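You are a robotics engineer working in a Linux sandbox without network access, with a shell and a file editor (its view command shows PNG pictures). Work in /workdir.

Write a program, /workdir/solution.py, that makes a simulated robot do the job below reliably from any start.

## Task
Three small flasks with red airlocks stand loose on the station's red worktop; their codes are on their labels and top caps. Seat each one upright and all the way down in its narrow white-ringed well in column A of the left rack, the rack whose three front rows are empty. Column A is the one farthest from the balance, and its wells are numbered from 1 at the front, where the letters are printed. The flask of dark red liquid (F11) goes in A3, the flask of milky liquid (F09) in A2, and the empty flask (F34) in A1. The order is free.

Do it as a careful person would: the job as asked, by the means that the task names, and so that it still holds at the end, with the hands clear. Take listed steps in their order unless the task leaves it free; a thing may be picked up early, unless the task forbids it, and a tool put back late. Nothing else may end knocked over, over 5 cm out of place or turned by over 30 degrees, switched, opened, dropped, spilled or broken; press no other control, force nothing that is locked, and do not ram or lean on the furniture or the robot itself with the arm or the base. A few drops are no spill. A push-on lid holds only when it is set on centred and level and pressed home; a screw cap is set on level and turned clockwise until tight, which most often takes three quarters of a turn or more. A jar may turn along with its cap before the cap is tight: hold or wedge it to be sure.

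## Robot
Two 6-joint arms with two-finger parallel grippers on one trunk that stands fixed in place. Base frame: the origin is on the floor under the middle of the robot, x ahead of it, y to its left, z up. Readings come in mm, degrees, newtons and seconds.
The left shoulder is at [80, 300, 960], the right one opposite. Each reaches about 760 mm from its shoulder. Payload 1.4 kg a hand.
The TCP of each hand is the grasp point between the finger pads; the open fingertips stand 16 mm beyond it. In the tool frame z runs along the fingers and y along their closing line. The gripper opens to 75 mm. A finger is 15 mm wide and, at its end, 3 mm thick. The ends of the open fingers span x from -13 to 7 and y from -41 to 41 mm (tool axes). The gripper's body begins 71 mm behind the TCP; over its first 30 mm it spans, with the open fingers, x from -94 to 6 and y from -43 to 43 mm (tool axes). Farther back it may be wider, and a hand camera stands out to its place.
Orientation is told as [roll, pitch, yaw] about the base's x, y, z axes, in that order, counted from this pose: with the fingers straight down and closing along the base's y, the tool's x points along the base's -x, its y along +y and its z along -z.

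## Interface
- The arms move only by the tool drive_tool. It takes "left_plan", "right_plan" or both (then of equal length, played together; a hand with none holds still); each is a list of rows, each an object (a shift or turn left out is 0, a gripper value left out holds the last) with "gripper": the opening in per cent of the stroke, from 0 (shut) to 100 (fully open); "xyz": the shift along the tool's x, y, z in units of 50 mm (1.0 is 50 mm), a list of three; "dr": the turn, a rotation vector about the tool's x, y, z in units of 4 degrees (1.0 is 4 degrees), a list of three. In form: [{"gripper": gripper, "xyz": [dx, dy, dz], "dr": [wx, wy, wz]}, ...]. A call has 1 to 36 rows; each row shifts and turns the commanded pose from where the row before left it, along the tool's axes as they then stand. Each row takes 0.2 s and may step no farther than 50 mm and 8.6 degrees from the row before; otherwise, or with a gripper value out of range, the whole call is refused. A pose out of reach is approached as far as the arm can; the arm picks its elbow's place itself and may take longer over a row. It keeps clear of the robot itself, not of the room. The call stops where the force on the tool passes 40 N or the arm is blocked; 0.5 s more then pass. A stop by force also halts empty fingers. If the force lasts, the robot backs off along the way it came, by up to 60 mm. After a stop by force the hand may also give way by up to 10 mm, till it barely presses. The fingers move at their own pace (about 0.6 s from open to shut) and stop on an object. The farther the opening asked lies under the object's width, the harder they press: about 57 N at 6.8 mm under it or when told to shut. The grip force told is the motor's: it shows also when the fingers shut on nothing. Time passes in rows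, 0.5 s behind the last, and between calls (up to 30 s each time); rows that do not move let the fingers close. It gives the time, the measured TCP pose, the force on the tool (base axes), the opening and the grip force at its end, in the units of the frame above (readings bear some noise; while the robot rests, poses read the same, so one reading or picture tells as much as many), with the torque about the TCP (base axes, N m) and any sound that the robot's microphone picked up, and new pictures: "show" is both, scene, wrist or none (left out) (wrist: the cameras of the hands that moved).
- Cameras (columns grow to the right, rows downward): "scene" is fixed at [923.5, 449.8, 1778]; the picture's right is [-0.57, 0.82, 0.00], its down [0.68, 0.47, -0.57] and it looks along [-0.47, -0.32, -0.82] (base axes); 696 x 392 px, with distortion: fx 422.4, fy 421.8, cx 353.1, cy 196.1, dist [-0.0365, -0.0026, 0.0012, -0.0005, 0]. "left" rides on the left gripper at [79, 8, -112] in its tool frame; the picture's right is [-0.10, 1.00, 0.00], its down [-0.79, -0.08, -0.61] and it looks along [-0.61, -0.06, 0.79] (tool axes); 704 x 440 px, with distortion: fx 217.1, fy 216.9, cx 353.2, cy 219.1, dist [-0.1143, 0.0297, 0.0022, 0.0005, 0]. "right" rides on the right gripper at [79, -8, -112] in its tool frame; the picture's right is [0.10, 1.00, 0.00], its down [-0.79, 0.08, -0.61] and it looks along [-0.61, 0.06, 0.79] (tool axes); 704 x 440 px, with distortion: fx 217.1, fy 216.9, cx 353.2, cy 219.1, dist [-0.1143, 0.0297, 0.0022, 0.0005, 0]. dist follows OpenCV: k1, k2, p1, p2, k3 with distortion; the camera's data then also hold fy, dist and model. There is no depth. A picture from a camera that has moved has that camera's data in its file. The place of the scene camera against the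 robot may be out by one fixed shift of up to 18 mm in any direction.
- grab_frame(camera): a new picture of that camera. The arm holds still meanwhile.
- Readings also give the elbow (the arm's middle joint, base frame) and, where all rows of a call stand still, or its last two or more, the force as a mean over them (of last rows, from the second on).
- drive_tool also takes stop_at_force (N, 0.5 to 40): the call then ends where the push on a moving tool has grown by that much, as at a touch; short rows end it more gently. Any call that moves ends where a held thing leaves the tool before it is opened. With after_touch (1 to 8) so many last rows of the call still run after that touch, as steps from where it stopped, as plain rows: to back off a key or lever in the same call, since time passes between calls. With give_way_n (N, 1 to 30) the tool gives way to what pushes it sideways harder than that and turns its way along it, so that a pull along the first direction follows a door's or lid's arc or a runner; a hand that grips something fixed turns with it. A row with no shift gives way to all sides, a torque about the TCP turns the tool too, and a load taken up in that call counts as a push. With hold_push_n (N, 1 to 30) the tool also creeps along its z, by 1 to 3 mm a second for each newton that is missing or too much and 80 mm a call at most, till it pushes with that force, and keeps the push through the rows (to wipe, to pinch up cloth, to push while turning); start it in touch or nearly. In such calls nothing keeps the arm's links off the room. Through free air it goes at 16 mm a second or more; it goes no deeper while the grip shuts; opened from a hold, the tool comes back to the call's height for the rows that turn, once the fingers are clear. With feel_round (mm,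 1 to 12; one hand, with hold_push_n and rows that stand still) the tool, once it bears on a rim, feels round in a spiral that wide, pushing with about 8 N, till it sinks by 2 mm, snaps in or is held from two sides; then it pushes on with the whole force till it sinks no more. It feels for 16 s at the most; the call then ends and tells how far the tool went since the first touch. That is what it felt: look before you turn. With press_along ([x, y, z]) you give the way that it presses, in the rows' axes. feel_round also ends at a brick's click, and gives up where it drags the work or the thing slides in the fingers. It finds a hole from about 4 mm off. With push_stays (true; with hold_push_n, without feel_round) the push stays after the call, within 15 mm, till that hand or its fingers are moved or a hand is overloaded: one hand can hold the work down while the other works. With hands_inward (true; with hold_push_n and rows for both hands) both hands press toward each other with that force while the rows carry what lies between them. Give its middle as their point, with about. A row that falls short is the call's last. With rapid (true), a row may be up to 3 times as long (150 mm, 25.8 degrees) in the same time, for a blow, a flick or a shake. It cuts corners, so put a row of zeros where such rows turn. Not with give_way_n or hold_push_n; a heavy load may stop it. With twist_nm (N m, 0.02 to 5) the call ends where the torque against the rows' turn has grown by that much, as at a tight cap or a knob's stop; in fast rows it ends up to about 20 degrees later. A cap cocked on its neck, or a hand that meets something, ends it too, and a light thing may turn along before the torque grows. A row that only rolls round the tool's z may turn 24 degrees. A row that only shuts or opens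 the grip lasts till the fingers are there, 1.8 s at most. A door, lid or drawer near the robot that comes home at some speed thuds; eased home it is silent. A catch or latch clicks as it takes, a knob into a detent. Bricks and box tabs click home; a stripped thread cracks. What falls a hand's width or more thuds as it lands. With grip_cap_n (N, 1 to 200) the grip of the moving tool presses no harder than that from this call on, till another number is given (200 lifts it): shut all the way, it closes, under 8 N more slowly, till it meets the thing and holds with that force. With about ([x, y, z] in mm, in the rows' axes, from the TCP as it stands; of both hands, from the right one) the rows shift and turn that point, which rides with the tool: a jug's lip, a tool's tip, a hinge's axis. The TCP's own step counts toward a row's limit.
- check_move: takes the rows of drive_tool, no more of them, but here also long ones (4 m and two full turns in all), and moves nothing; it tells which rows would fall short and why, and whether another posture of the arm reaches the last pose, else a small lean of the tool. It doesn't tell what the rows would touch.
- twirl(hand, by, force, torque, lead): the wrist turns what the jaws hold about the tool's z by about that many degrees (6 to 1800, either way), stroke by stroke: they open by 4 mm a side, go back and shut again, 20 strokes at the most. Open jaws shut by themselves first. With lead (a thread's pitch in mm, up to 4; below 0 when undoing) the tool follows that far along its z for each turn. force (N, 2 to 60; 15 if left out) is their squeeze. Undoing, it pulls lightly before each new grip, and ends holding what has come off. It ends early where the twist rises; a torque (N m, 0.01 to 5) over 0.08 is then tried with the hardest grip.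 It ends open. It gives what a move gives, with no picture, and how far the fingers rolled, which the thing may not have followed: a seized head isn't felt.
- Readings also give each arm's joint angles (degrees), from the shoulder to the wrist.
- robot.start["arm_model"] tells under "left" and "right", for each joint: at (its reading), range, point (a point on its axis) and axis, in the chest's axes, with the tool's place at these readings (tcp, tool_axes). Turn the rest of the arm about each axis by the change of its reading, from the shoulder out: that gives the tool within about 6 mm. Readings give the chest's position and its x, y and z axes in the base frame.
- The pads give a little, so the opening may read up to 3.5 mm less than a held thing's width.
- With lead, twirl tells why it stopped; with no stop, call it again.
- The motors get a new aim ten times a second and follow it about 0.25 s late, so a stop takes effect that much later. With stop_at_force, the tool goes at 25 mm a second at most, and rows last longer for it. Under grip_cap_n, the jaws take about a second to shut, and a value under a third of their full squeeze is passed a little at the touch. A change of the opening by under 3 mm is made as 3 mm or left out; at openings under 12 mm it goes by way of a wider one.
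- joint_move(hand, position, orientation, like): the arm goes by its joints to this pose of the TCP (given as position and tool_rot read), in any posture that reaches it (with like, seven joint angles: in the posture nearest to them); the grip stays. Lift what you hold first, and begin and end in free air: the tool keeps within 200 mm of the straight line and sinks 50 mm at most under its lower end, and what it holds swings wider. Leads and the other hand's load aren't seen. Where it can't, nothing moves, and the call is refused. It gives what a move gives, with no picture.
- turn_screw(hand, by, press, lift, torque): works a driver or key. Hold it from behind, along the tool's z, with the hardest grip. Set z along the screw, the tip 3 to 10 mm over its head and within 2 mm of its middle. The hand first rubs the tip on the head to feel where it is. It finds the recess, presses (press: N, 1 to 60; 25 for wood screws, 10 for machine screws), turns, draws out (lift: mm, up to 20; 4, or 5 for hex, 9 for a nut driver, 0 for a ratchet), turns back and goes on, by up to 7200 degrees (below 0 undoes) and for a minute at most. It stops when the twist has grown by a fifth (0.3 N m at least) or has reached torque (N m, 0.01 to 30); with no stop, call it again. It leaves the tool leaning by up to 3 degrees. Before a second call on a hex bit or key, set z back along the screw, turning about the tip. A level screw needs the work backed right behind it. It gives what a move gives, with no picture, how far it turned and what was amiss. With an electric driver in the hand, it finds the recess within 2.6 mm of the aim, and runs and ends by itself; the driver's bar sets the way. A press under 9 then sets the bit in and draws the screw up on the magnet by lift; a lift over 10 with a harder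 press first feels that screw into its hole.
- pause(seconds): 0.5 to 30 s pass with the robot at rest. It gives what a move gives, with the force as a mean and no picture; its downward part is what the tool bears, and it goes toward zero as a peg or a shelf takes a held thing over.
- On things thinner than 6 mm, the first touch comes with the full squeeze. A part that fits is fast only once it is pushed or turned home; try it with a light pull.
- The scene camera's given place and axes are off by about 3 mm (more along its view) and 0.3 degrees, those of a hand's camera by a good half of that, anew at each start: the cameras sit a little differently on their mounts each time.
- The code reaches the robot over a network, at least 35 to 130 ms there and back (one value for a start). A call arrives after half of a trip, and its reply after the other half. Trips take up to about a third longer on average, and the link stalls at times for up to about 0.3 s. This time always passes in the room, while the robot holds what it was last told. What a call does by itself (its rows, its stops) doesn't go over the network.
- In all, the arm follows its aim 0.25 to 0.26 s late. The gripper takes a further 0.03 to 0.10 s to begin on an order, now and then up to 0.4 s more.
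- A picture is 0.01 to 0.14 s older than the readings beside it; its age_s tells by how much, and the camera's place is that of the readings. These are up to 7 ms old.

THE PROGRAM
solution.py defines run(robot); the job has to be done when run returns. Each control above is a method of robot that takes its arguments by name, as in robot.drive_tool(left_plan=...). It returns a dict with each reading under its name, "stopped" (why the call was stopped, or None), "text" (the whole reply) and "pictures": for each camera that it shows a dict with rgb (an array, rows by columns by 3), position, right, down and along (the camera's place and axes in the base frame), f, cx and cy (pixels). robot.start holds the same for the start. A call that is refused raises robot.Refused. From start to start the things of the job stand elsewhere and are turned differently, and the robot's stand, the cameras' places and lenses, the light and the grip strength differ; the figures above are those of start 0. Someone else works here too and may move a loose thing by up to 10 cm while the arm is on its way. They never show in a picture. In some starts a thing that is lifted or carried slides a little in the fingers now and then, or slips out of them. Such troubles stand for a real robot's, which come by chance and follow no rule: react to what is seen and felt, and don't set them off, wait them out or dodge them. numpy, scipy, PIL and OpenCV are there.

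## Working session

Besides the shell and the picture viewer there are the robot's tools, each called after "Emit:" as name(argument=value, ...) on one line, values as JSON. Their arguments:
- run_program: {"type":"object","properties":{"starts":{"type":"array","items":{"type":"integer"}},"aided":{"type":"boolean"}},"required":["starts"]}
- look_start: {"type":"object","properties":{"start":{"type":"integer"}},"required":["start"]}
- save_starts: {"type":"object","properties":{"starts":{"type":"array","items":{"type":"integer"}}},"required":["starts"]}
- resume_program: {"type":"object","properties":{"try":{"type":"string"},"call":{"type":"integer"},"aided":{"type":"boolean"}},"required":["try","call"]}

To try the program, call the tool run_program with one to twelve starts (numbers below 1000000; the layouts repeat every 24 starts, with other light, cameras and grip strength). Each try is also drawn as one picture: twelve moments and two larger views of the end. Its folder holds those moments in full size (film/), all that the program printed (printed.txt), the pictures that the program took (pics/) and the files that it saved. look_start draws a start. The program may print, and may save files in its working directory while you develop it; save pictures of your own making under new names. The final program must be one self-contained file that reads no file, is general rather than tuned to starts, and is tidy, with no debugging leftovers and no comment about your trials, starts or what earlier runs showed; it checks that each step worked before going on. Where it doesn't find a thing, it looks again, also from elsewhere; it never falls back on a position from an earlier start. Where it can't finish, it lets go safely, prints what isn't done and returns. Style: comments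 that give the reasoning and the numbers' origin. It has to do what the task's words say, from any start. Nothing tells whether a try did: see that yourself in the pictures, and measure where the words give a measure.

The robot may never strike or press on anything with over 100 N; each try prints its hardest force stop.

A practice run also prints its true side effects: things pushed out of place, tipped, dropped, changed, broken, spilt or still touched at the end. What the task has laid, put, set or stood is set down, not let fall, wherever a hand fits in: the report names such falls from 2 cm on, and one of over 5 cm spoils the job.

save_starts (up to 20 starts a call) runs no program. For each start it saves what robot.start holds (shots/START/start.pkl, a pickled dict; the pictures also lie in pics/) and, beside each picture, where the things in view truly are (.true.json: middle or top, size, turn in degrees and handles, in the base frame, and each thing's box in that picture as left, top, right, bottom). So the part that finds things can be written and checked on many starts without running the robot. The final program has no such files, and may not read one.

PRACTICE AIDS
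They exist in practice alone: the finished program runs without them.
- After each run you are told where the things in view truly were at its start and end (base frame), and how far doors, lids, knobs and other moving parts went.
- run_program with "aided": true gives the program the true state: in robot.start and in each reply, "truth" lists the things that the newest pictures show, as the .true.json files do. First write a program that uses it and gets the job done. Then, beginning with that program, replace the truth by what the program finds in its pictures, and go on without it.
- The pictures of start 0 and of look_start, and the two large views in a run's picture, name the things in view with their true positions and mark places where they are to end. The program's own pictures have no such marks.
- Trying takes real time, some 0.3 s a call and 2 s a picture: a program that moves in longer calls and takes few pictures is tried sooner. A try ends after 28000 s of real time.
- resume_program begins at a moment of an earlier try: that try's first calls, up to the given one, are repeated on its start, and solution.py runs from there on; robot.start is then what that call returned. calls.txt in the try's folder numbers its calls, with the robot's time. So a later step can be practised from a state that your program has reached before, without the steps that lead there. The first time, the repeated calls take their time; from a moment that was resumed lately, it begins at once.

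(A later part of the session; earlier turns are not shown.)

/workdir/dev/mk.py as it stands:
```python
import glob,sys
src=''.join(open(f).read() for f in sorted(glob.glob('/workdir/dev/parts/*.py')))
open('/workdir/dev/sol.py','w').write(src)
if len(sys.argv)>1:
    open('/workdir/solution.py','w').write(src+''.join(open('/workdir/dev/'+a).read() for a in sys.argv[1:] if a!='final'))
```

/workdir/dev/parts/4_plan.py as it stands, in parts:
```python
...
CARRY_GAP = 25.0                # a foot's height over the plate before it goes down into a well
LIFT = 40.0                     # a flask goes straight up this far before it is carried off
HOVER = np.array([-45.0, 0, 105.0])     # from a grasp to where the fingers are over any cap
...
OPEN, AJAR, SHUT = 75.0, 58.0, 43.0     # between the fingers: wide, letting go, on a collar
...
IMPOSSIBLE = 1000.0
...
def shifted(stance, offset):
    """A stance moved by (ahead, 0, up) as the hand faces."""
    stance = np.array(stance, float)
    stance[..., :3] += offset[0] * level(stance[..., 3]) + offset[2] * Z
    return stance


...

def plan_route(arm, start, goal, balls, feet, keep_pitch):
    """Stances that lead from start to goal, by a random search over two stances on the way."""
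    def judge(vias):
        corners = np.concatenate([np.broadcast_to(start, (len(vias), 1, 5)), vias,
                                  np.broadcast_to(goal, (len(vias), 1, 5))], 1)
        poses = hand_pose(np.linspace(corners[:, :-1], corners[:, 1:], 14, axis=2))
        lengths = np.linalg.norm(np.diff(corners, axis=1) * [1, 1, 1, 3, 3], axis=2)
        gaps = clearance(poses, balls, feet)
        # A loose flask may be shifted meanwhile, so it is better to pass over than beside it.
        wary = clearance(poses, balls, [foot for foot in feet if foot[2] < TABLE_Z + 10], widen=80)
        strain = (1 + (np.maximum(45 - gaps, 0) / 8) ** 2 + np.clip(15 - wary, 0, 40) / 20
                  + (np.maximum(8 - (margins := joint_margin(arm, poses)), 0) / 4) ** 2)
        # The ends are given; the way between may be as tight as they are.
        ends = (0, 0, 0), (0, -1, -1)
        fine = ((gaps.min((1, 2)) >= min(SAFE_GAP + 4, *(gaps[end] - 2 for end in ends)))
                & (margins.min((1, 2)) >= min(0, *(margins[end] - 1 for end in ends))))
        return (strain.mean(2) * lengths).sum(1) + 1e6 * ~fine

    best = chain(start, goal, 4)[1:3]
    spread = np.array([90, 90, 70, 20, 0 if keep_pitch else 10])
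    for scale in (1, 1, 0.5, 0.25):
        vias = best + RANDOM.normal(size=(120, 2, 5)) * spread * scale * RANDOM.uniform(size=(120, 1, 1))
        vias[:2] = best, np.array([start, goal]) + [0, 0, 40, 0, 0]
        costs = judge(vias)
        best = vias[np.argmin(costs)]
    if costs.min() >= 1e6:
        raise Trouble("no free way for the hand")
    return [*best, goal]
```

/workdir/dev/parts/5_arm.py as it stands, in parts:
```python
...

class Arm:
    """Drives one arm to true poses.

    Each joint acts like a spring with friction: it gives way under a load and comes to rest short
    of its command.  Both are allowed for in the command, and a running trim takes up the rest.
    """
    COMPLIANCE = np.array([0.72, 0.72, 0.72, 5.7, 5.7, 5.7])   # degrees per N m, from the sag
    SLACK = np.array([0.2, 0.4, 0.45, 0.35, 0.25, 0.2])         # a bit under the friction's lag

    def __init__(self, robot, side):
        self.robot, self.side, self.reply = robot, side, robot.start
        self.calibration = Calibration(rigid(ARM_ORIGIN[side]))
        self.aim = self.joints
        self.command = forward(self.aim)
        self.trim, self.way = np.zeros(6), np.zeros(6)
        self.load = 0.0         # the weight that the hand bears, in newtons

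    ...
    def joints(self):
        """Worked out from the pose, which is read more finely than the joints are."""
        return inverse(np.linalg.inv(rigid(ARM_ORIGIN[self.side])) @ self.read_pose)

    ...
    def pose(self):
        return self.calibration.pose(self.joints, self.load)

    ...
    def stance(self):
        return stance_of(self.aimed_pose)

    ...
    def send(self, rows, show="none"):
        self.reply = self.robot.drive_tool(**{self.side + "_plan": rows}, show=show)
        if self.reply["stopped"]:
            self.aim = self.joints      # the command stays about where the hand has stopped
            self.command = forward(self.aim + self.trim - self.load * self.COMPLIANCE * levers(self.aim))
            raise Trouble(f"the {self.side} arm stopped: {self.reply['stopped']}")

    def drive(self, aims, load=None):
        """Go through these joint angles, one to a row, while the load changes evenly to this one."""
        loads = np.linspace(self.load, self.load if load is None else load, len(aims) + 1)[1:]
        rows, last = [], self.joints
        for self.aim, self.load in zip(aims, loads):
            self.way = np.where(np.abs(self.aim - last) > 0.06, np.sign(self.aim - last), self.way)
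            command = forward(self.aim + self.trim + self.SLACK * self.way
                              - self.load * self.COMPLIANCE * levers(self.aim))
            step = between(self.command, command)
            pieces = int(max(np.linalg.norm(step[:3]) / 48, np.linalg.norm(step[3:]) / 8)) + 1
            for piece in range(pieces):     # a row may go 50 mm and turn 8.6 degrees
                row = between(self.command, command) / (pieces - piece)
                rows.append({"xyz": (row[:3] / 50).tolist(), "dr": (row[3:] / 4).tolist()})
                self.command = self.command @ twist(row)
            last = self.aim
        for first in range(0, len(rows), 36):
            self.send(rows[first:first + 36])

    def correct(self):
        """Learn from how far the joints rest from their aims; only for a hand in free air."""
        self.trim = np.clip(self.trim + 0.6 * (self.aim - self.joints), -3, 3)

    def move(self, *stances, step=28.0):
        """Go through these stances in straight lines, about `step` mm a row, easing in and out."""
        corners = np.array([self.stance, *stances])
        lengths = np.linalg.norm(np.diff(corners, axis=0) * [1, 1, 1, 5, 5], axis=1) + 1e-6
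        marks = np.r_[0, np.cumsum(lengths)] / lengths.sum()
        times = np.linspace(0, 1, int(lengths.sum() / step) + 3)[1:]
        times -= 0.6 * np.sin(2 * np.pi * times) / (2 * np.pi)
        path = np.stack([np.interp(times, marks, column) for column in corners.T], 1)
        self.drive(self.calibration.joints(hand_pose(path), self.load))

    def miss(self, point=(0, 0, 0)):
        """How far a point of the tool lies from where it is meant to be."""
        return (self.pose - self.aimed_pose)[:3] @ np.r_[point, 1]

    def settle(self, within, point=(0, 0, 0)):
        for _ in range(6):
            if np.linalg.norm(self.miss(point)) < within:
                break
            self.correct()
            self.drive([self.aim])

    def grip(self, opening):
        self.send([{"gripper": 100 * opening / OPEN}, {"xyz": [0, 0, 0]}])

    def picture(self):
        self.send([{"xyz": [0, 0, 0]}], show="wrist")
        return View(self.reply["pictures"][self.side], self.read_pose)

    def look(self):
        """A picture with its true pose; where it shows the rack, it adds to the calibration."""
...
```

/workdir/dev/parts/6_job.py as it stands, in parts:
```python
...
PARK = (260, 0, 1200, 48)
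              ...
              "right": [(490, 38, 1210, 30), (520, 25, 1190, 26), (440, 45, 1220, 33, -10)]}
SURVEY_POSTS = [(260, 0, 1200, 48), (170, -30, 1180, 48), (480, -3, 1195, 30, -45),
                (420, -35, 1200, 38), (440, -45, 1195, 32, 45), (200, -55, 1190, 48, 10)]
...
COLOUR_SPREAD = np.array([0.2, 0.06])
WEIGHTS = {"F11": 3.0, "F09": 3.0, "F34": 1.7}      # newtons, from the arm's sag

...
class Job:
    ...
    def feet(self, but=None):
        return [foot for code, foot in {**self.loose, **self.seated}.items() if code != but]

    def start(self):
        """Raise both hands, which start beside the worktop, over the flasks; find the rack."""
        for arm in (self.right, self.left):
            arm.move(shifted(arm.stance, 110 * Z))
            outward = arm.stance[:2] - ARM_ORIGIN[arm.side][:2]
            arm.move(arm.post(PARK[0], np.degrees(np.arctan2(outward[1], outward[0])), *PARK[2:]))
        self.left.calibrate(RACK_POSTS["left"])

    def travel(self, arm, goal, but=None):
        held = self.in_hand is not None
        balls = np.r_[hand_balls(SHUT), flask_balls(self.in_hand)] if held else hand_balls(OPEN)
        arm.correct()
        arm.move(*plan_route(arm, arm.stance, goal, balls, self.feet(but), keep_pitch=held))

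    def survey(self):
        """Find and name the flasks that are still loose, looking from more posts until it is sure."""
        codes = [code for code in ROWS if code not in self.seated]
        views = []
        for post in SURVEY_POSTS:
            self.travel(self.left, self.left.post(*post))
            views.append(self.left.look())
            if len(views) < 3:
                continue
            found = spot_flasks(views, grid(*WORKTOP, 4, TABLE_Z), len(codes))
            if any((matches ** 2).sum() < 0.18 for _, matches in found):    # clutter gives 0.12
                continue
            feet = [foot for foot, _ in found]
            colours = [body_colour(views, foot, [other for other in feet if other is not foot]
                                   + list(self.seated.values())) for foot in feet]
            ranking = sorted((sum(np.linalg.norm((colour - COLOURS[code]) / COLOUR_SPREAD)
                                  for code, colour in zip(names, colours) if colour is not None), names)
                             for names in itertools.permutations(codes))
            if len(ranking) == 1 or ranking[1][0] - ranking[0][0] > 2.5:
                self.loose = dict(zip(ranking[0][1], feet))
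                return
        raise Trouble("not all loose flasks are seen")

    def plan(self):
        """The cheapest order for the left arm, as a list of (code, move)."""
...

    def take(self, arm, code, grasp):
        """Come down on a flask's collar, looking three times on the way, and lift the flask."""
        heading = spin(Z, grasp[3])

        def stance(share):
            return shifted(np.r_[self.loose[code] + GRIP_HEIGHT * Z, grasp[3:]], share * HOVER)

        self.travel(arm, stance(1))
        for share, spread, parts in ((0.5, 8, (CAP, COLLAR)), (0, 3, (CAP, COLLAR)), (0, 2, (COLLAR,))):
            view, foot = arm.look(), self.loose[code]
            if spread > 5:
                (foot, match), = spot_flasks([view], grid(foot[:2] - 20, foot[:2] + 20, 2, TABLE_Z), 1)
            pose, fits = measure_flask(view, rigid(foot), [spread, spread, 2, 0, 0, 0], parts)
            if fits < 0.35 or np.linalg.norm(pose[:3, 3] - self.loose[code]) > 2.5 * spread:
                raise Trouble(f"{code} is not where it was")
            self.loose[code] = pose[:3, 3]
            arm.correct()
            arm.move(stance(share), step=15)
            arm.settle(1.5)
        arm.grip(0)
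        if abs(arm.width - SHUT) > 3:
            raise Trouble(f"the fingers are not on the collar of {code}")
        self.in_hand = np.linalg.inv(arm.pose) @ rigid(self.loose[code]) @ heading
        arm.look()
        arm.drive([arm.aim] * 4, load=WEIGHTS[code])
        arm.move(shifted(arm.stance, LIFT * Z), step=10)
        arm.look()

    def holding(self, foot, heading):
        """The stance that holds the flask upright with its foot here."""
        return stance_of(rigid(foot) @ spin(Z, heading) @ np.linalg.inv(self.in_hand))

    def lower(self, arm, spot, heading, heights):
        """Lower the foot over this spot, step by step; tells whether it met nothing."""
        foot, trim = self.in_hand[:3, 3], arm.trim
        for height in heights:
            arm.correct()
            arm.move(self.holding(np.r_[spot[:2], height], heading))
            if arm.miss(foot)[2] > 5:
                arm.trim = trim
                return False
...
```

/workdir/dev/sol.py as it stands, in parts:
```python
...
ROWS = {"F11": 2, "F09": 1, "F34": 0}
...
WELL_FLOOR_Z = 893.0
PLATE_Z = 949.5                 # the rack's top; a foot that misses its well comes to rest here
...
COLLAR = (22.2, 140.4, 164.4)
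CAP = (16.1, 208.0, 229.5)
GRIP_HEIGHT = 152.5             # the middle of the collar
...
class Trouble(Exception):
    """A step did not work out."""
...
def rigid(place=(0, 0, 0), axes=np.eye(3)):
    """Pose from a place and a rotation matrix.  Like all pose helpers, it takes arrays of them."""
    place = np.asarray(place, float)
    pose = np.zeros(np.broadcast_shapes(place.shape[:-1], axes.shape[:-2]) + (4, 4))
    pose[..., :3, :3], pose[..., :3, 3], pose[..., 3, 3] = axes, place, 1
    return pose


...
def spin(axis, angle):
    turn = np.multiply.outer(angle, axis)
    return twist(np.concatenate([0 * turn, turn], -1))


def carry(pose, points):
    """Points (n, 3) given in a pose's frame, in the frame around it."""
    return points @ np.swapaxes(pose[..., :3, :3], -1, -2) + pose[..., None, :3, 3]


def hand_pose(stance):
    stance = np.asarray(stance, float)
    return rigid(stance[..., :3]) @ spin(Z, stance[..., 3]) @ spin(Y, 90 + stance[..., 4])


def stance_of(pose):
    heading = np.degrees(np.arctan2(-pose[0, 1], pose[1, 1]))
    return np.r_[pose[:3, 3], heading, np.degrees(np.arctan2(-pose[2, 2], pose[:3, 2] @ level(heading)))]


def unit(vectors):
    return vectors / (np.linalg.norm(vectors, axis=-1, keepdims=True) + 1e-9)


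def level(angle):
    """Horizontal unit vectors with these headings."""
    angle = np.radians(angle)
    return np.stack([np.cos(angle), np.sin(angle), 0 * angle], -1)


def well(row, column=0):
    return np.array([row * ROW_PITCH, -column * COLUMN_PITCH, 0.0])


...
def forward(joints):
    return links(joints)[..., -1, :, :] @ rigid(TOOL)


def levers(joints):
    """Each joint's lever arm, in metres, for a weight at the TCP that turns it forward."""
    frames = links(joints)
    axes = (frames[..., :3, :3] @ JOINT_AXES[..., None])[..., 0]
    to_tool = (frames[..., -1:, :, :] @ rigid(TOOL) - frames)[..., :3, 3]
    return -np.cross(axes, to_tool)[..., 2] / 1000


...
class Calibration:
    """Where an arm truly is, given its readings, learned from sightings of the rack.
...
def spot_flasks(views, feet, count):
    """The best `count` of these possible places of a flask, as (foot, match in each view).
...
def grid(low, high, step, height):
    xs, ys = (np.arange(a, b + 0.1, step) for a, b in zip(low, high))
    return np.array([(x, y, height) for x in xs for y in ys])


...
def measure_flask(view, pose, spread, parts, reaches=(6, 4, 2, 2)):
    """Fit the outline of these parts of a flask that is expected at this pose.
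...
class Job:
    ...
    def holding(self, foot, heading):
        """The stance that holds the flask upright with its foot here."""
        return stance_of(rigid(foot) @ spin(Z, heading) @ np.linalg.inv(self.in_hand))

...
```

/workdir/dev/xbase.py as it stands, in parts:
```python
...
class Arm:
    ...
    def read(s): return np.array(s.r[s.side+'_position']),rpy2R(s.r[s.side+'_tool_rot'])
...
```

View /workdir/dev/a.png

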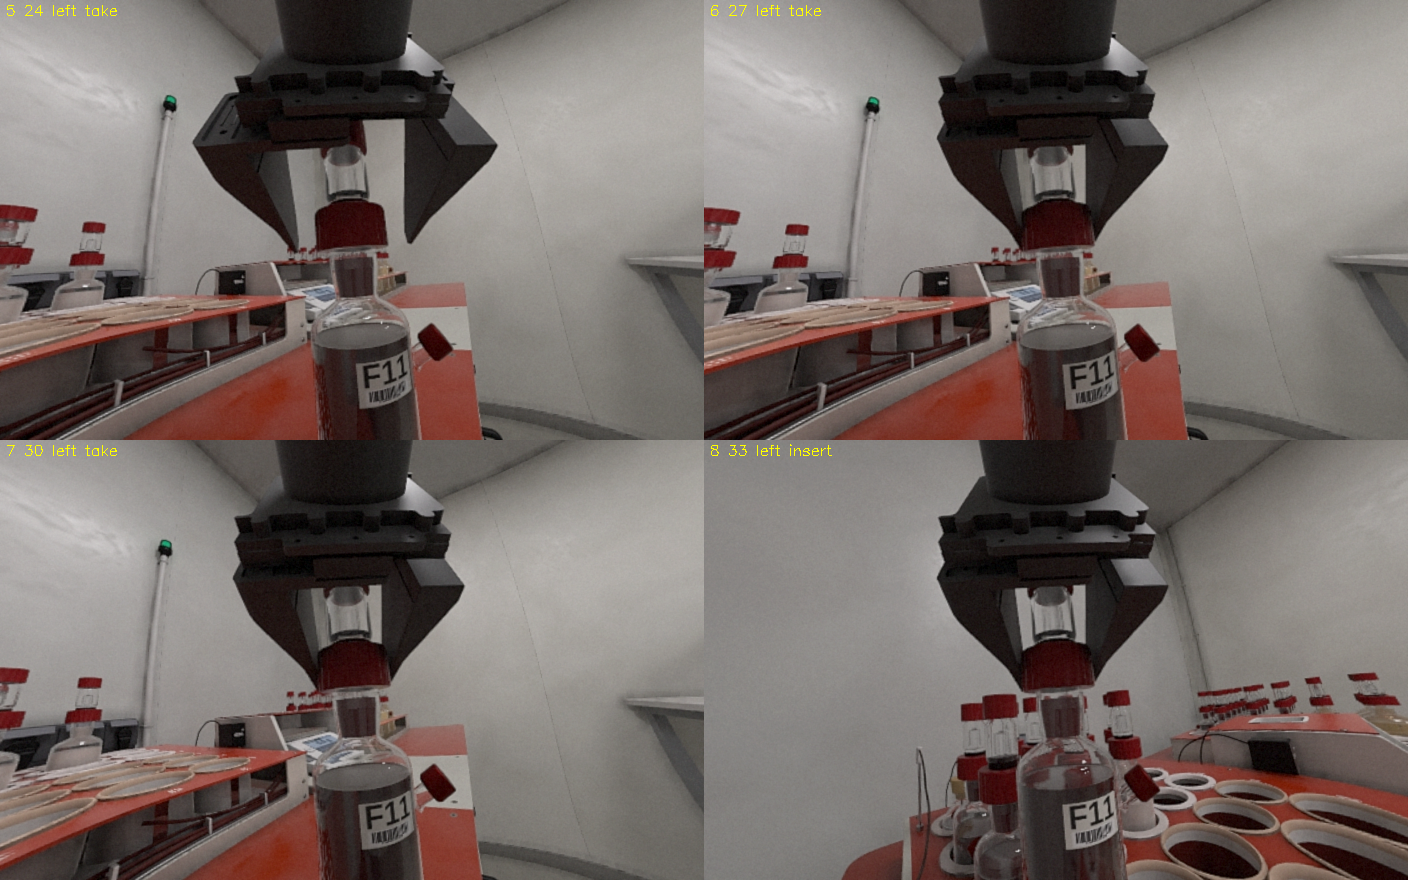

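```bash
cd /workdir; python - <<'EOF'
import re
p='dev/parts/5_arm.py'; s=open(p).read()
s=s.replace('''    COMPLIANCE = np.array([0.72, 0.72, 0.72, 5.7, 5.7, 5.7])   # degrees per N m, from the sag
    SLACK = np.array([0.2, 0.4, 0.45, 0.35, 0.25, 0.2])         # a bit under the friction's lag
''','''    COMPLIANCE = np.array([0.72, 0.72, 1.2, 5.6, 5.6, 5.6])     # degrees per N m, from the sag
    SLACK = np.array([0.1, 0.65, 0.4, 0.4, 0.22, 0.25])         # the lag of a sliding joint
    JUMP = np.array([0.15, 0.3, 0.35, 0.35, 0.25, 0.25])        # half of a stuck joint's least step
''')
s=s.replace('''        rows, last = [], self.joints
        for self.aim, self.load in zip(aims, loads):
            self.way = np.where(np.abs(self.aim - last) > 0.06, np.sign(self.aim - last), self.way)
''','''        rows, last = [], self.joints
        for self.aim, self.load in zip(aims, loads):
            moving = np.abs(self.aim - last) > self.JUMP
            self.way = np.where(moving, np.sign(self.aim - last), self.way)
            last = np.where(moving, self.aim, last)
''').replace('''            last = self.aim
        for first''','''        for first''')
s=s.replace('''        self.trim = np.clip(self.trim + 0.6 * (self.aim - self.joints), -3, 3)
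''','''        for _ in range(6):              # near full stretch the elbow creeps on for seconds
            before = self.joints
            self.send([STILL] * 2)
            if np.abs(self.joints - before).max() < 0.3:
                break
        self.trim = np.clip(self.trim + 0.5 * (self.aim - self.joints), -3, 3)
''')
s=s.replace('''        for _ in range(6):
            if np.linalg.norm(self.miss(point)) < within:
                break
            self.correct()
            self.drive([self.aim])
''','''        for _ in range(5):
            self.correct()
            if np.linalg.norm(self.miss(point) / within) < 1:
                break
            self.drive([self.aim])
''')
s=s.replace('{"xyz": [0, 0, 0]}','STILL').replace('class Arm:','STILL = {"xyz": [0, 0, 0]}\n\n\nclass Arm:')
open(p,'w').write(s)
EOF
cat > dev/e2.py <<'EOF'

def _restore(robot,path,i):
    L=pickle.load(open(path,'rb'))[i]
    J=Job(robot); a=J.left
    a.aim,a.trim,a.way,a.load=L['aim'],L['trim'],L['way'],L['load']
    cmd=L['aim']+L['trim']+np.array([0.2, 0.4, 0.45, 0.35, 0.25, 0.2])*L['way']-L['load']*np.array([0.72, 0.72, 0.72, 5.7, 5.7, 5.7])*levers(L['aim'])
    a.command=forward(cmd); a.calibration=Calibration(L['origin']); a.calibration.values=L['values']; J.in_hand=L['ih']
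    return J,a
def _run(robot):
    J,a=_restore(robot,'/workdir/runs/010_start0/log.pkl',33)
    a.trim=a.trim*0; a.load=3.3; h=a.stance[3]; H=spin(Z,h)[:3,:3]
    foot=lambda:(a.pose@J.in_hand)[:3,3]
    def fix():
        a.picture(); T=_LOG[-1]['true']; F=a.pose@J.in_hand; f,ax,tl=min(T,key=lambda x:np.linalg.norm(x[0]-F[:3,3]))
        x=unit(np.cross(level(h+90),ax)); J.in_hand=np.linalg.inv(a.pose)@rigid(f,np.array([x,np.cross(ax,x),ax]).T)
        return H.T@(f-F[:3,3])
    offs=[(0,0),(-3,0),(3,0),(0,3),(0,-3),(-6,0),(6,0),(0,6),(0,-6),(-9,0),(9,0),(0,9),(-2,0),(-4,4),(4,4),(-2,0),(0,0),(-12,0)]
    for k,o in enumerate(offs):
        spot=well(2)+H@[*o,0]
        a.move(J.holding(spot+(PLATE_Z+25)*Z,h),step=10); a.settle([2.5,2.5,6],J.in_hand[:3,3])
        d=fix() if k%3==0 else None
        f0=H.T@(foot()-well(2))
        a.move(J.holding(spot+(PLATE_Z-22)*Z,h),step=7); f1=H.T@(foot()-well(2)); txt=f'{o} fix {d} top {f0} down {f1}'
        for r in (3,5,7):
            if foot()[2]<PLATE_Z-11: break
            a.move(*[J.holding(spot+r*level(h+b)+(PLATE_Z-22)*Z,h) for b in range(180,541,45)],J.holding(spot+(PLATE_Z-22)*Z,h),step=3)
            txt+=f' r{r} {H.T@(foot()-well(2))}'
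        print(txt)
        a.move(J.holding(spot+(PLATE_Z+25)*Z,h),step=10)
EOF
python dev/mk.py hook.py e2.py
```

```text
(no output)
```

Emit:
resume_program(try="010_start0", call=34, aided=true)

```text
start 0: the program ran to its end; ended at 67 s after 10 calls; force stops 0; side effects: flask ra4/cap is still touched; picture: runs/012_start0/film.png
truly, at the start (base frame, mm): small fermentation flask middle [516.0, -97.0, 939.0], turned -30.0 degrees; left rack well A3 top [659.0, 430.0, 893.0], turned -45.0 degrees; small fermentation flask middle [407.0, 46.0, 939.0], turned -70.0 degrees; left rack well A2 top [596.0, 367.0, 893.0], turned -45.0 degrees; small fermentation flask middle [379.0, 195.0, 939.0], turned 19.0 degrees; left rack well A1 top [533.0, 304.0, 893.0], turned -45.0 degrees; left coolant valve middle [416.0, 390.0, 890.0], turned to 0.0 degrees (shut 0.0, open 90.0); airlock middle [375.0, 206.0, 1041.0], turned 19.0 degrees; vent cap middle [375.0, 206.0, 1076.0], turned 19.0 degrees; left rack cable middle [500.0, 433.0, 907.0]; airlock middle [522.0, -88.0, 1041.0], turned -30.0 degrees; airlock middle [417.0, 49.0, 1044.0], turned -70.0 degrees; vent cap middle [522.0, -88.0, 1077.0], turned -30.0 degrees; vent cap middle [417.0, 49.0, 1082.0], turned -70.0 degrees
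truly, at the end (base frame, mm): small fermentation flask middle [651.0, 417.0, 1010.0], turned -5.0 degrees; small fermentation flask middle [407.0, 46.0, 939.0], turned -70.0 degrees; left rack well A2 top [596.0, 367.0, 893.0], turned -45.0 degrees; small fermentation flask middle [379.0, 195.0, 939.0], turned 19.0 degrees; left rack well A1 top [533.0, 304.0, 893.0], turned -45.0 degrees; airlock middle [645.0, 427.0, 1112.0], turned -5.0 degrees; vent cap middle [643.0, 427.0, 1147.0], turned -5.0 degrees; airlock middle [722.0, 492.0, 1076.0], turned 158.0 degrees; vent cap middle [722.0, 492.0, 1113.0], turned 158.0 degrees; airlock middle [785.0, 431.0, 1074.0], turned 153.0 degrees; vent cap middle [785.0, 431.0, 1110.0], turned 153.0 degrees; small fermentation flask middle [727.0, 503.0, 972.0], turned 158.0 degrees; small fermentation flask middle [790.0, 441.0, 972.0], turned 153.0 degrees; airlock middle [785.0, 556.0, 1075.0], turned 156.0 degrees; vent cap middle [785.0, 556.0, 1111.0], turned 156.0 degrees; airlock middle [848.0, 367.0, 1076.0], turned 154.0 degrees
truly, parts that move: left coolant valve turns from 0 (shut) to 90 (open) degrees: 0 at the start, 0 to 0 on the way, 0 at the end
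(0, 0) fix [-2.2 -4.   2.4] top [ -0.3  -4.2 978.5] down [ -2.    0.1 923.5]
Traceback (most recent call last):
  File "solution.py", line 1041, in run
    try: _run(robot)
         ~~~~^^^^^^^
  File "solution.py", line 1063, in _run
    a.move(J.holding(spot+(PLATE_Z+25)*Z,h),step=10); a.settle([2.5,2.5,6],J.in_hand[:3,3])
                                                      ~~~~~~~~^^^^^^^^^^^^^^^^^^^^^^^^^^^^^
  File "solution.py", line 768, in settle
    self.drive([self.aim])
    ~~~~~~~~~~^^^^^^^^^^^^
  File "solution.py", line 738, in drive
    self.send(rows[first:first + 36])
    ~~~~~~~~~^^^^^^^^^^^^^^^^^^^^^^^^
  File "solution.py", line 1006, in send
    try: _send(self,rows,show)
         ~~~~~^^^^^^^^^^^^^^^^
  File "solution.py", line 719, in send
    raise Trouble(f"the {self.side} arm stopped: {self.reply['stopped']}")
<run_path>.Trouble: the left arm stopped: stopped in row 1 (left hand): the arm was blocked; the commanded pose is now the measured one
```

```bash
cd /workdir; cut -c1-250 runs/012_start0/dbg.txt | head -30; python - <<'EOF'
import pickle
L=pickle.load(open('runs/012_start0/log.pkl','rb'))
for e in L[-4:]: print(e['r']['text'][:700],'\n',e['aim'],e['trim'],e['way'],'\n')
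EOF
```

```text
  1 l t56  n2 at [179.5  -1.2 976.1] h-33 p24.5 miss [1.9 0.4 1.6] e [ 0.   0.1 -0.2 -0.2 -0.  -0. ] trim [-0.  0. -0.  0.  0.  0.] w42.8
  2 l t57  n2 at [179.5  -1.1 976.1] h-33 p24.5 miss [1.9 0.5 1.6] e [ 0.   0.1 -0.3 -0.2 -0.  -0. ] trim [-0.  0. -0.  0.  0.  0.] w42.8
  3 l t58  n1 at [179.5  -1.1 976.1] h-33 p24.5 miss [1.9 0.5 1.6] e [ 0.   0.1 -0.3 -0.2 -0.  -0. ] trim [-0.  -0.1  0.1  0.1  0.   0. ] w42.8
      TRUE-model: foot [-2.2 -4.   2.4] collar [-1.2 -5.8  2.4] tilt [ 0.  -0.4] foot at [175.5  -3.3 978.5]
  4 l t60  n9 at [176.4   1.2 923.5] h-33 p25.1 miss [-1.9 -1.1 -4. ] e [-0.2  0.2  0.   0.3 -0.2  0.1] trim [-0.  -0.1  0.1  0.1  0.   0. ] w42.8
  5 l t62  n6 at [163.4  10.7 937.4] h-33 p30.1 miss [-18.   -0.2 -37.1] e [-0.1  1.9  1.4  2.4 -0.1  0.2] trim [-0.  -0.1  0.1  0.1  0.   0. ] w42.8
  6 l t63  n2 at [163.4  11.3 938.5] h-33 p29.5 miss [-15.3   0.3 -36. ] e [-0.1  1.6  2.1  1.4 -0.2  0.1] trim [-0.  -0.1  0.1  0.1  0.   0. ] w42.8
  7 l t64  n2 at [163.2  11.1 938.8] h-33 p29.5 miss [-15.4   0.  -35.7] e [-0.1  1.6  2.   1.5 -0.2  0.1] trim [-0.  -0.1  0.1  0.1  0.   0. ] w42.8
  8 l t65  n1 at [159.2  13.3 940.2] h-33 p30.1 miss [-20.   -0.3 -34.2] e [-0.1  1.5  1.4  2.8 -0.1  0.1] trim [ 0.  -0.9 -0.9 -0.7  0.1 -0.1] w42.8
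  9 l t66  n2 at [159.1  13.5 940.6] h-33 p30.1 miss [-20.2  -0.2 -33.8] e [-0.1  1.5  1.3  2.9 -0.1  0.1] trim [ 0.  -0.9 -0.9 -0.7  0.1 -0.1] w42.8
 10 l t67  n1 at [151.2  18.7 931.1] h-33 p32.2 miss [0. 0. 0.] e [0. 0. 0. 0. 0. 0.] trim [ 0.1 -1.6 -1.5 -2.1  0.2 -0.1] w42.8 STOP stopped in row 1 (left hand): the arm was blocked; the commanded pose is now the measured one
Traceback (most recent call last):
  File "solution.py", line 1041, in run
    try: _run(robot)
         ~~~~^^^^^^^
  File "solution.py", line 1063, in _run
    a.move(J.holding(spot+(PLATE_Z+25)*Z,h),step=10); a.settle([2.5,2.5,6],J.in_hand[:3,3])
                                                      ~~~~~~~~^^^^^^^^^^^^^^^^^^^^^^^^^^^^^
  File "solution.py", line 768, in settle
    self.drive([self.aim])
    ~~~~~~~~~~^^^^^^^^^^^^
  File "solution.py", line 738, in drive
    self.send(rows[first:first + 36])
    ~~~~~~~~~^^^^^^^^^^^^^^^^^^^^^^^^
  File "solution.py", line 1006, in send
    try: _send(self,rows,show)
         ~~~~~^^^^^^^^^^^^^^^^
  File "solution.py", line 719, in send
    raise Trouble(f"the {self.side} arm stopped: {self.reply['stopped']}")
<run_path>.Trouble: the left arm stopped: stopped in row 1 (left hand): the arm was blocked; the commanded pose is now the measured one
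time_s: 64.2
left_position: [651.7, 432.8, 1103.6]
left_tool_rot: [-0.1, -63.1, 11.2]
left_ft_force: [-0.1, 0.2, -10.3]
left_mean force: [-0.87, -0.38, -10.47]
left_wrist_torque: [0.1, -0.44, 0.01]
left_width: 42.8
left_gripper_force: 57.3
left_joint angles: [-13.1, 35.0, 0.0, 51.5, 30.5, 88.2, -0.9]
left_elbow: [226.8, 339.1, 1176.0]
right_position: [317.9, -301.2, 1202.1]
right_tool_rot: [0.4, -42.4, -0.5]
right_ft_force: [0.3, -0.3, -0.5]
right_mean force: [0.4, 0.46, -0.74]
right_wrist_torque: [-0.04, -0.08, -0.02]
right_width: 75.0
right_gripper_force: 0.1
right_joint angles: [-0.6, -12.2, 0.0, 66.7, 83.2, 89.6, -0.1]
right_elbow: [24.0, -299.9, 1218.0]
left joints allow a turn about th 
 [13.17279209 33.34761456 49.4690197  28.9855491   2.01989627  0.71885829] [-0.02427707 -0.05098977  0.12795313  0.10126796  0.00220624  0.01430091] [ 1. -1.  1. -1.  1.  1.] 

time_s: 64.9
left_position: [648.9, 432.0, 1104.8]
left_tool_rot: [-0.3, -62.5, 11.3]
left_ft_force: [-11.1, -3.6, -19.0]
left_wrist_torque: [0.15, -0.56, -0.01]
left_width: 42.8
left_gripper_force: 56.8
left_joint angles: [-13.1, 34.9, 0.0, 50.8, 31.9, 88.1, -0.8]
left_elbow: [227.0, 338.9, 1177.1]
right_position: [317.9, -301.2, 1202.1]
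right_tool_rot: [0.4, -42.4, -0.5]
right_ft_force: [-0.1, -0.2, -1.9]
right_wrist_torque: [-0.01, -0.06, 0.0]
right_width: 75.0
right_gripper_force: 0.1
right_joint angles: [-0.6, -12.3, 0.0, 66.7, 83.2, 89.6, -0.1]
right_elbow: [24.0, -299.9, 1218.0]
left joints allow a turn about the tool's z of: [110.0, -120.0]
chest position: [0.2, 0.1, 960.1]
chest axe 
 [13.17279209 33.34761456 49.4690197  28.9855491   2.01989627  0.71885829] [ 0.02502105 -0.8544871  -0.86274054 -0.66037594  0.12648876 -0.05038811] [ 1. -1. -1. -1.  1.  1.] 

time_s: 65.9
left_position: [648.7, 432.1, 1105.2]
left_tool_rot: [-0.3, -62.5, 11.3]
left_ft_force: [-4.5, -2.2, -15.3]
left_mean force: [-4.45, -1.21, -15.51]
left_wrist_torque: [0.12, -0.48, 0.01]
left_width: 42.8
left_gripper_force: 56.0
left_joint angles: [-13.1, 34.9, 0.0, 50.8, 31.9, 88.1, -0.9]
left_elbow: [226.0, 339.1, 1177.1]
right_position: [317.9, -301.2, 1202.1]
right_tool_rot: [0.4, -42.4, -0.5]
right_ft_force: [0.7, 0.5, -1.0]
right_mean force: [0.07, 0.59, -1.07]
right_wrist_torque: [0.0, -0.05, -0.07]
right_width: 75.0
right_gripper_force: 0.1
right_joint angles: [-0.6, -12.3, 0.0, 66.7, 83.2, 89.6, -0.1]
right_elbow: [24.0, -299.9, 1218.0]
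left joints allow a turn about th 
 [13.17279209 33.34761456 49.4690197  28.9855491   2.01989627  0.71885829] [ 0.02502105 -0.8544871  -0.86274054 -0.66037594  0.12648876 -0.05038811] [ 1. -1. -1. -1.  1.  1.] 

time_s: 67.2
left_position: [645.1, 431.2, 1094.6]
left_tool_rot: [-0.3, -60.4, 11.3]
left_ft_force: [-3.7, -0.9, -4.2]
left_wrist_torque: [0.0, -0.16, -0.02]
left_width: 42.8
left_gripper_force: 56.3
left_joint angles: [-13.1, 35.2, 0.0, 51.1, 33.4, 88.2, -0.9]
left_elbow: [227.9, 339.0, 1176.0]
right_position: [317.9, -301.3, 1202.1]
right_tool_rot: [0.3, -42.4, -0.4]
right_ft_force: [0.0, 0.3, 0.4]
right_wrist_torque: [0.01, 0.03, 0.0]
right_width: 75.0
right_gripper_force: 0.1
right_joint angles: [-0.5, -12.2, 0.0, 66.7, 83.2, 89.6, -0.1]
right_elbow: [24.0, -299.9, 1218.0]
left joints allow a turn about the tool's z of: [110.0, -120.0]
chest position: [0.1, 0.0, 960.1]
chest axes: [[1.0 
 [13.08854781 35.09335945 51.22462506 33.2986372   1.85503593  0.88379338] [ 0.05531695 -1.59925747 -1.51619142 -2.11912623  0.18276083 -0.10952649] [ 1. -1. -1. -1.  1.  1.] 
```

```bash
cd /workdir; python - <<'EOF'
p='dev/e2.py'; s=open(p).read()
s=s.replace('''        print(txt)
        a.move(J.holding(spot+(PLATE_Z+25)*Z,h),step=10)
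''','''        if foot()[2]<PLATE_Z-8:
            a.move(J.holding(well(2)+5*level(h)+(PLATE_Z-22)*Z,h),step=3)
            a.move(J.holding(well(2)+5*level(h)+(PLATE_Z+25)*Z,h),step=10)
        else: a.move(J.holding(spot+(PLATE_Z+25)*Z,h),step=10)
        print(txt,'up',H.T@(foot()-well(2)))
        if foot()[2]<PLATE_Z: return
''').replace("k%3==0","k%1==0")
open(p,'w').write(s)
EOF
python dev/mk.py hook.py e2.py
```

```text
(no output)
```

Emit:
resume_program(try="010_start0", call=34, aided=true)

```text
start 0: the program ran to its end; ended at 256 s after 140 calls; force stops 0; side effects: flask ra4/cap is still touched; picture: runs/013_start0/film.png
truly, at the start (base frame, mm): small fermentation flask middle [516.0, -97.0, 939.0], turned -30.0 degrees; left rack well A3 top [659.0, 430.0, 893.0], turned -45.0 degrees; small fermentation flask middle [407.0, 46.0, 939.0], turned -70.0 degrees; left rack well A2 top [596.0, 367.0, 893.0], turned -45.0 degrees; small fermentation flask middle [379.0, 195.0, 939.0], turned 19.0 degrees; left rack well A1 top [533.0, 304.0, 893.0], turned -45.0 degrees; left coolant valve middle [416.0, 390.0, 890.0], turned to 0.0 degrees (shut 0.0, open 90.0); airlock middle [375.0, 206.0, 1041.0], turned 19.0 degrees; vent cap middle [375.0, 206.0, 1076.0], turned 19.0 degrees; left rack cable middle [500.0, 433.0, 907.0]; airlock middle [522.0, -88.0, 1041.0], turned -30.0 degrees; airlock middle [417.0, 49.0, 1044.0], turned -70.0 degrees; vent cap middle [522.0, -88.0, 1077.0], turned -30.0 degrees; vent cap middle [417.0, 49.0, 1082.0], turned -70.0 degrees
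truly, at the end (base frame, mm): small fermentation flask middle [663.0, 420.0, 1060.0], turned -7.0 degrees; small fermentation flask middle [407.0, 46.0, 939.0], turned -70.0 degrees; small fermentation flask middle [379.0, 195.0, 939.0], turned 19.0 degrees; left rack well A1 top [533.0, 304.0, 893.0], turned -45.0 degrees; airlock middle [662.0, 430.0, 1162.0], turned -7.0 degrees; vent cap middle [662.0, 430.0, 1198.0], turned -6.0 degrees; vent cap middle [722.0, 492.0, 1113.0], turned 158.0 degrees; airlock middle [722.0, 492.0, 1076.0], turned 158.0 degrees; vent cap middle [785.0, 431.0, 1110.0], turned 153.0 degrees; airlock middle [785.0, 431.0, 1074.0], turned 153.0 degrees; vent cap middle [785.0, 556.0, 1111.0], turned 156.0 degrees; airlock middle [785.0, 556.0, 1075.0], turned 156.0 degrees; vent cap middle [848.0, 493.0, 1116.0], turned 155.0 degrees; vent cap middle [848.0, 367.0, 1113.0], turned 154.0 degrees; small fermentation flask middle [727.0, 503.0, 972.0], turned 158.0 degrees; airlock middle [848.0, 493.0, 1077.0], turned 155.0 degrees
truly, parts that move: left coolant valve turns from 0 (shut) to 90 (open) degrees: 0 at the start, 0 to 0 on the way, 0 at the end
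(0, 0) fix [-1.5 -5.2  2.5] top [ -1.2  -5.6 972.5] down [ -1.7  -1.4 926. ] up [  4.4  -0.1 976.5]
(-3, 0) fix [-0.   1.1 -1.3] top [ -4.9   0.9 971.5] down [ -2.    2.  928.3] up [  5.7   2.3 979.2]
(3, 0) fix [-0.   0.7  0.1] top [  4.1   2.1 971.5] down [  2.5   1.4 932. ] up [  3.9  -0.4 983. ]
(0, 3) fix [ 0.1 -1.6  1.6] top [ -0.2   1.9 981.5] down [  0.4   2.9 928.3] up [  5.4   1.  976.3]
(0, -3) fix [ 0.6  3.9 -1.1] top [  2.1   3.5 971.5] down [ -0.1  -1.2 928.8] up [  4.    2.1 978.3]
(-6, 0) fix [-0.6 -3.7 -0.2] top [ -8.3  -2.1 973.5] down [ -2.9  -0.2 931.4] up [  5.4   0.3 978.9]
(6, 0) fix [0.6 0.2 0.9] top [  7.3   0.4 980.5] down [  5.4   0.2 943.1] r3 [  6.6  -1.3 941.8] r5 [  4.1  -0.2 927.9] up [  5.    0.5 977.8]
(0, 6) fix [-2.6  0.3 -0.6] top [ -3.3   6.6 972.5] down [  4.3   3.1 943.3] r3 [  2.    3.3 932.2] up [  5.2   1.1 979. ]
(0, -6) fix [-1.7  2.  -0.8] top [ -1.   -1.5 973.5] down [  0.1  -3.6 930. ] up [  5.5  -0.4 979.2]
(-9, 0) fix [ 0.1 -1.6  0.5] top [ -9.2  -1.3 975.5] down [ -2.7   0.4 934.2] up [  6.    0.8 979.1]
(9, 0) fix [0.9 0.7 1.4] top [ 10.8   1.2 979.5] down [ 22.1   1.8 949.6] r3 [ 21.9   0.8 948.2] r5 [ 21.    1.4 948.5] r7 [ 19.7   1.2 948.2] up [  9.7   1.7 977.2]
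(0, 9) fix [-0.8 -0.4 -1.2] top [ -1.5  10.3 968.5] down [ 11.2  11.5 948.5] r3 [ 10.7  10.3 947.4] r5 [ 12.2   9.9 947.6] r7 [  9.4  10.1 947.4] up [  0.2  10.4 978.3]
(-2, 0) fix [ 0.3  1.6 -0.2] top [ -2.5   4.4 970.5] down [ -1.4   1.2 928.5] up [  5.3   0.3 980. ]
(-4, 4) fix [-0.8 -3.2 -0.7] top [ -4.7  -0.8 974.5] down [ -1.2   2.6 935.3] up [  4.5  -0.5 979.2]
(4, 4) fix [0.3 0.2 1.1] top [  4.7   3.9 980.5] down [  4.4   2.4 944.4] r3 [  5.4   1.2 943.3] r5 [  4.1   2.  928.8] up [  6.    0.2 977.1]
(-2, 0) fix [-1.7  3.1 -0.5] top [ -4.6   3.8 971.5] down [ -1.2   2.7 930. ] up [  6.7   1.6 978.7]
(0, 0) fix [-0.7 -0.4 -0.6] top [ -2.7   1.8 972.5] down [  0.2   1.3 929.1] up [  6.    1.3 979.4]
(-12, 0) fix [-0.2 -0.2 -0.4] top [-13.    0.5 975.5] down [ -2.8   1.3 937.5] up [  4.9   0.6 978.5]
```

```bash
cd /workdir; python - <<'EOF'
p='dev/parts/6_job.py'; s=open(p).read()
i=s.index('    def take(self, arm, code, grasp):')
s=s[:i]+'''    def take(self, arm, code, grasp):
        """Come down on a flask's collar, looking three times on the way, and lift the flask."""
        def stance(share):
            return shifted(np.r_[self.loose[code] + GRIP_HEIGHT * Z, grasp[3:]], share * HOVER)

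        self.travel(arm, stance(1))
        for share, spread, parts in ((0.5, 8, (CAP, COLLAR)), (0, 4, (CAP, COLLAR)), (0, 3, (COLLAR,))):
            view, foot = arm.look(), self.loose[code]
            if spread > 5:
                (foot, _), = spot_flasks([view], grid(foot[:2] - 20, foot[:2] + 20, 2, foot[2]), 1)
            pose, fits = measure_flask(view, rigid(foot), [spread, spread, 2, 0, 0, 0], parts)
            if fits < 0.3 or np.linalg.norm(pose[:3, 3] - self.loose[code]) > 3.5 * spread:
                raise Trouble(f"{code} is not where it was")
            self.loose[code] = pose[:3, 3]
            arm.move(stance(share), step=15)
            arm.settle([5, 5, 8] if share else [2.5, 2.5, 3])
        arm.grip(0)
        # The fingers bring the flask to their middle and set it square to their closing line.
        collar = carry(np.linalg.inv(arm.pose), self.loose[code][None] + GRIP_HEIGHT * Z)[0]
        self.in_hand = rigid(collar * [1, 0, 1]) @ spin(Y, -90 - stance_of(arm.pose)[4]) @ rigid(-GRIP_HEIGHT * Z)
        self.check_hold(arm)
        arm.move(shifted(arm.stance, LIFT * Z), step=8, load=WEIGHTS[code])
        self.check_hold(arm)

    def check_hold(self, arm):
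        """See that the flask is still held by its collar, and follow it if it has slid."""
        view = arm.look()
        if abs(arm.width - SHUT) > 3:
            raise Trouble("the fingers are not on the collar")
        pose, fits = measure_flask(view, view.tool @ self.in_hand, [2, 0.3, 4, 0, 0, 0], (COLLAR,))
        if fits > 0.25:
            self.in_hand = np.linalg.inv(view.tool) @ pose

    def holding(self, foot, heading):
        """The stance that holds the flask upright with its foot here."""
        return stance_of(rigid(foot) @ spin(Z, heading) @ np.linalg.inv(self.in_hand))

    def foot(self, arm):
        return (arm.pose @ self.in_hand)[:3, 3]

    def enter(self, arm, mouth, heading):
        """Lower the foot into the mouth of a well; tells whether it went in."""
        arm.move(self.holding(mouth - ENTRY * Z, heading), step=7)
        for radius in (3, 5):
            if not PLATE_Z - ENTRY / 2 < self.foot(arm)[2] < PLATE_Z - 1:
                break
            circle = radius * level(heading + np.arange(180, 541, 45.0)) - ENTRY * Z
            arm.move(*[self.holding(mouth + offset, heading) for offset in circle], step=3)
        return self.foot(arm)[2] < PLATE_Z - ENTRY / 2

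    def insert(self, arm, code, move):
        ahead, aside = level(move.heading), level(move.heading + 90)
        mouth = np.r_[move.goal[:2], PLATE_Z]
        self.travel(arm, self.holding(mouth + CARRY_GAP * Z, move.heading), but=code)
        for back, left in ((3, 0), (8, 0), (5, 6), (5, -6), (-3, 0), (14, 0), (3, 0)):
            self.check_hold(arm)
            spot = mouth - back * ahead + left * aside
            arm.move(self.holding(spot + CARRY_GAP * Z, move.heading), step=10)
            arm.settle([3, 3, 6], self.in_hand[:3, 3])
            if self.enter(arm, spot, move.heading):
                break
            arm.move(self.holding(spot + CARRY_GAP * Z, move.heading), step=10)
        else:
            raise Trouble(f"{code} does not go into its well")
        arm.move(self.holding(move.goal - 2 * ahead - 4 * Z, move.heading), step=7)
        arm.drive([arm.aim] * 4, load=0.0)
        self.check_hold(arm)
        if self.foot(arm)[2] > WELL_FLOOR_Z + 6:
            raise Trouble(f"{code} sticks in its well")

    def release(self, arm, move):
        arm.grip(AJAR)
        self.in_hand = None
        arm.move(shifted(arm.stance, move.retreat), step=12)
        arm.grip(OPEN)

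    def step(self):
        self.survey()
        code, move = self.plan()[0]
        if move.cost >= IMPOSSIBLE:
            raise SystemError(f"{code} is out of reach")
        self.take(self.left, code, move.grasp)
        self.insert(self.left, code, move)
        self.release(self.left, move)
        self.seated[code] = move.goal
        del self.loose[code]
        measure_flask(self.left.look(), rigid(move.goal), [3, 3, 6, 0, 0, 0], (CAP, COLLAR))

    def run(self):
        self.start()
        for _ in range(6):
            try:
                self.step()
            except Trouble as trouble:
                print(trouble)
                if self.in_hand is not None:
                    self.left.look()
                    return
                self.left.move(shifted(self.left.stance, HOVER * (self.left.stance[2] < 1100)), step=12)
            if len(self.seated) == len(ROWS):
                break
        self.travel(self.left, self.left.post(*PARK))


def run(robot):
    try:
        Job(robot).run()
    except Trouble as trouble:
        print(trouble)
'''
s=s.replace('''        arm.correct()
        arm.move(*plan_route(arm, arm.stance, goal, balls, self.feet(but), keep_pitch=held))
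''','''        lowest = 0 if self.loose else min(arm.stance[2], goal[2])
        arm.move(*plan_route(arm, arm.stance, goal, balls, self.feet(but), held, lowest))
        arm.correct()
''').replace('''        views = []
        for post in SURVEY''','''        views, self.loose = [], {}
        for post in SURVEY''').replace('WEIGHTS = {"F11": 3.0, "F09": 3.0','ENTRY = 22.0\nWEIGHTS = {"F11": 3.3, "F09": 3.3')
s=s.replace("(480, -3, 1195, 30, -45)","(450, -3, 1195, 30, -45)")
open(p,'w').write(s)
p='dev/parts/4_plan.py'; s=open(p).read()
s=s.replace("keep_pitch):","keep_pitch, lowest):").replace("        costs = judge(vias)\n","        vias[..., 2] = np.maximum(vias[..., 2], lowest)\n        costs = judge(vias)\n")
open(p,'w').write(s)
p='dev/parts/5_arm.py'; s=open(p).read()
s=s.replace('''        loads = np.linspace(self.load, self.load if load is None else load, len(aims) + 1)[1:]
''','''        load = self.load if load is None else load
        loads = np.interp(np.arange(len(aims)), [-1, 3], [self.load, load])
''').replace("def move(self, *stances, step=28.0):","def move(self, *stances, step=28.0, load=None):")
s=s.replace("self.drive(self.calibration.joints(hand_pose(path), self.load))","self.drive(self.calibration.joints(hand_pose(path), self.load if load is None else load), load)")
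open(p,'w').write(s)
EOF
python dev/mk.py hook.py
```

```text
(no output)
```

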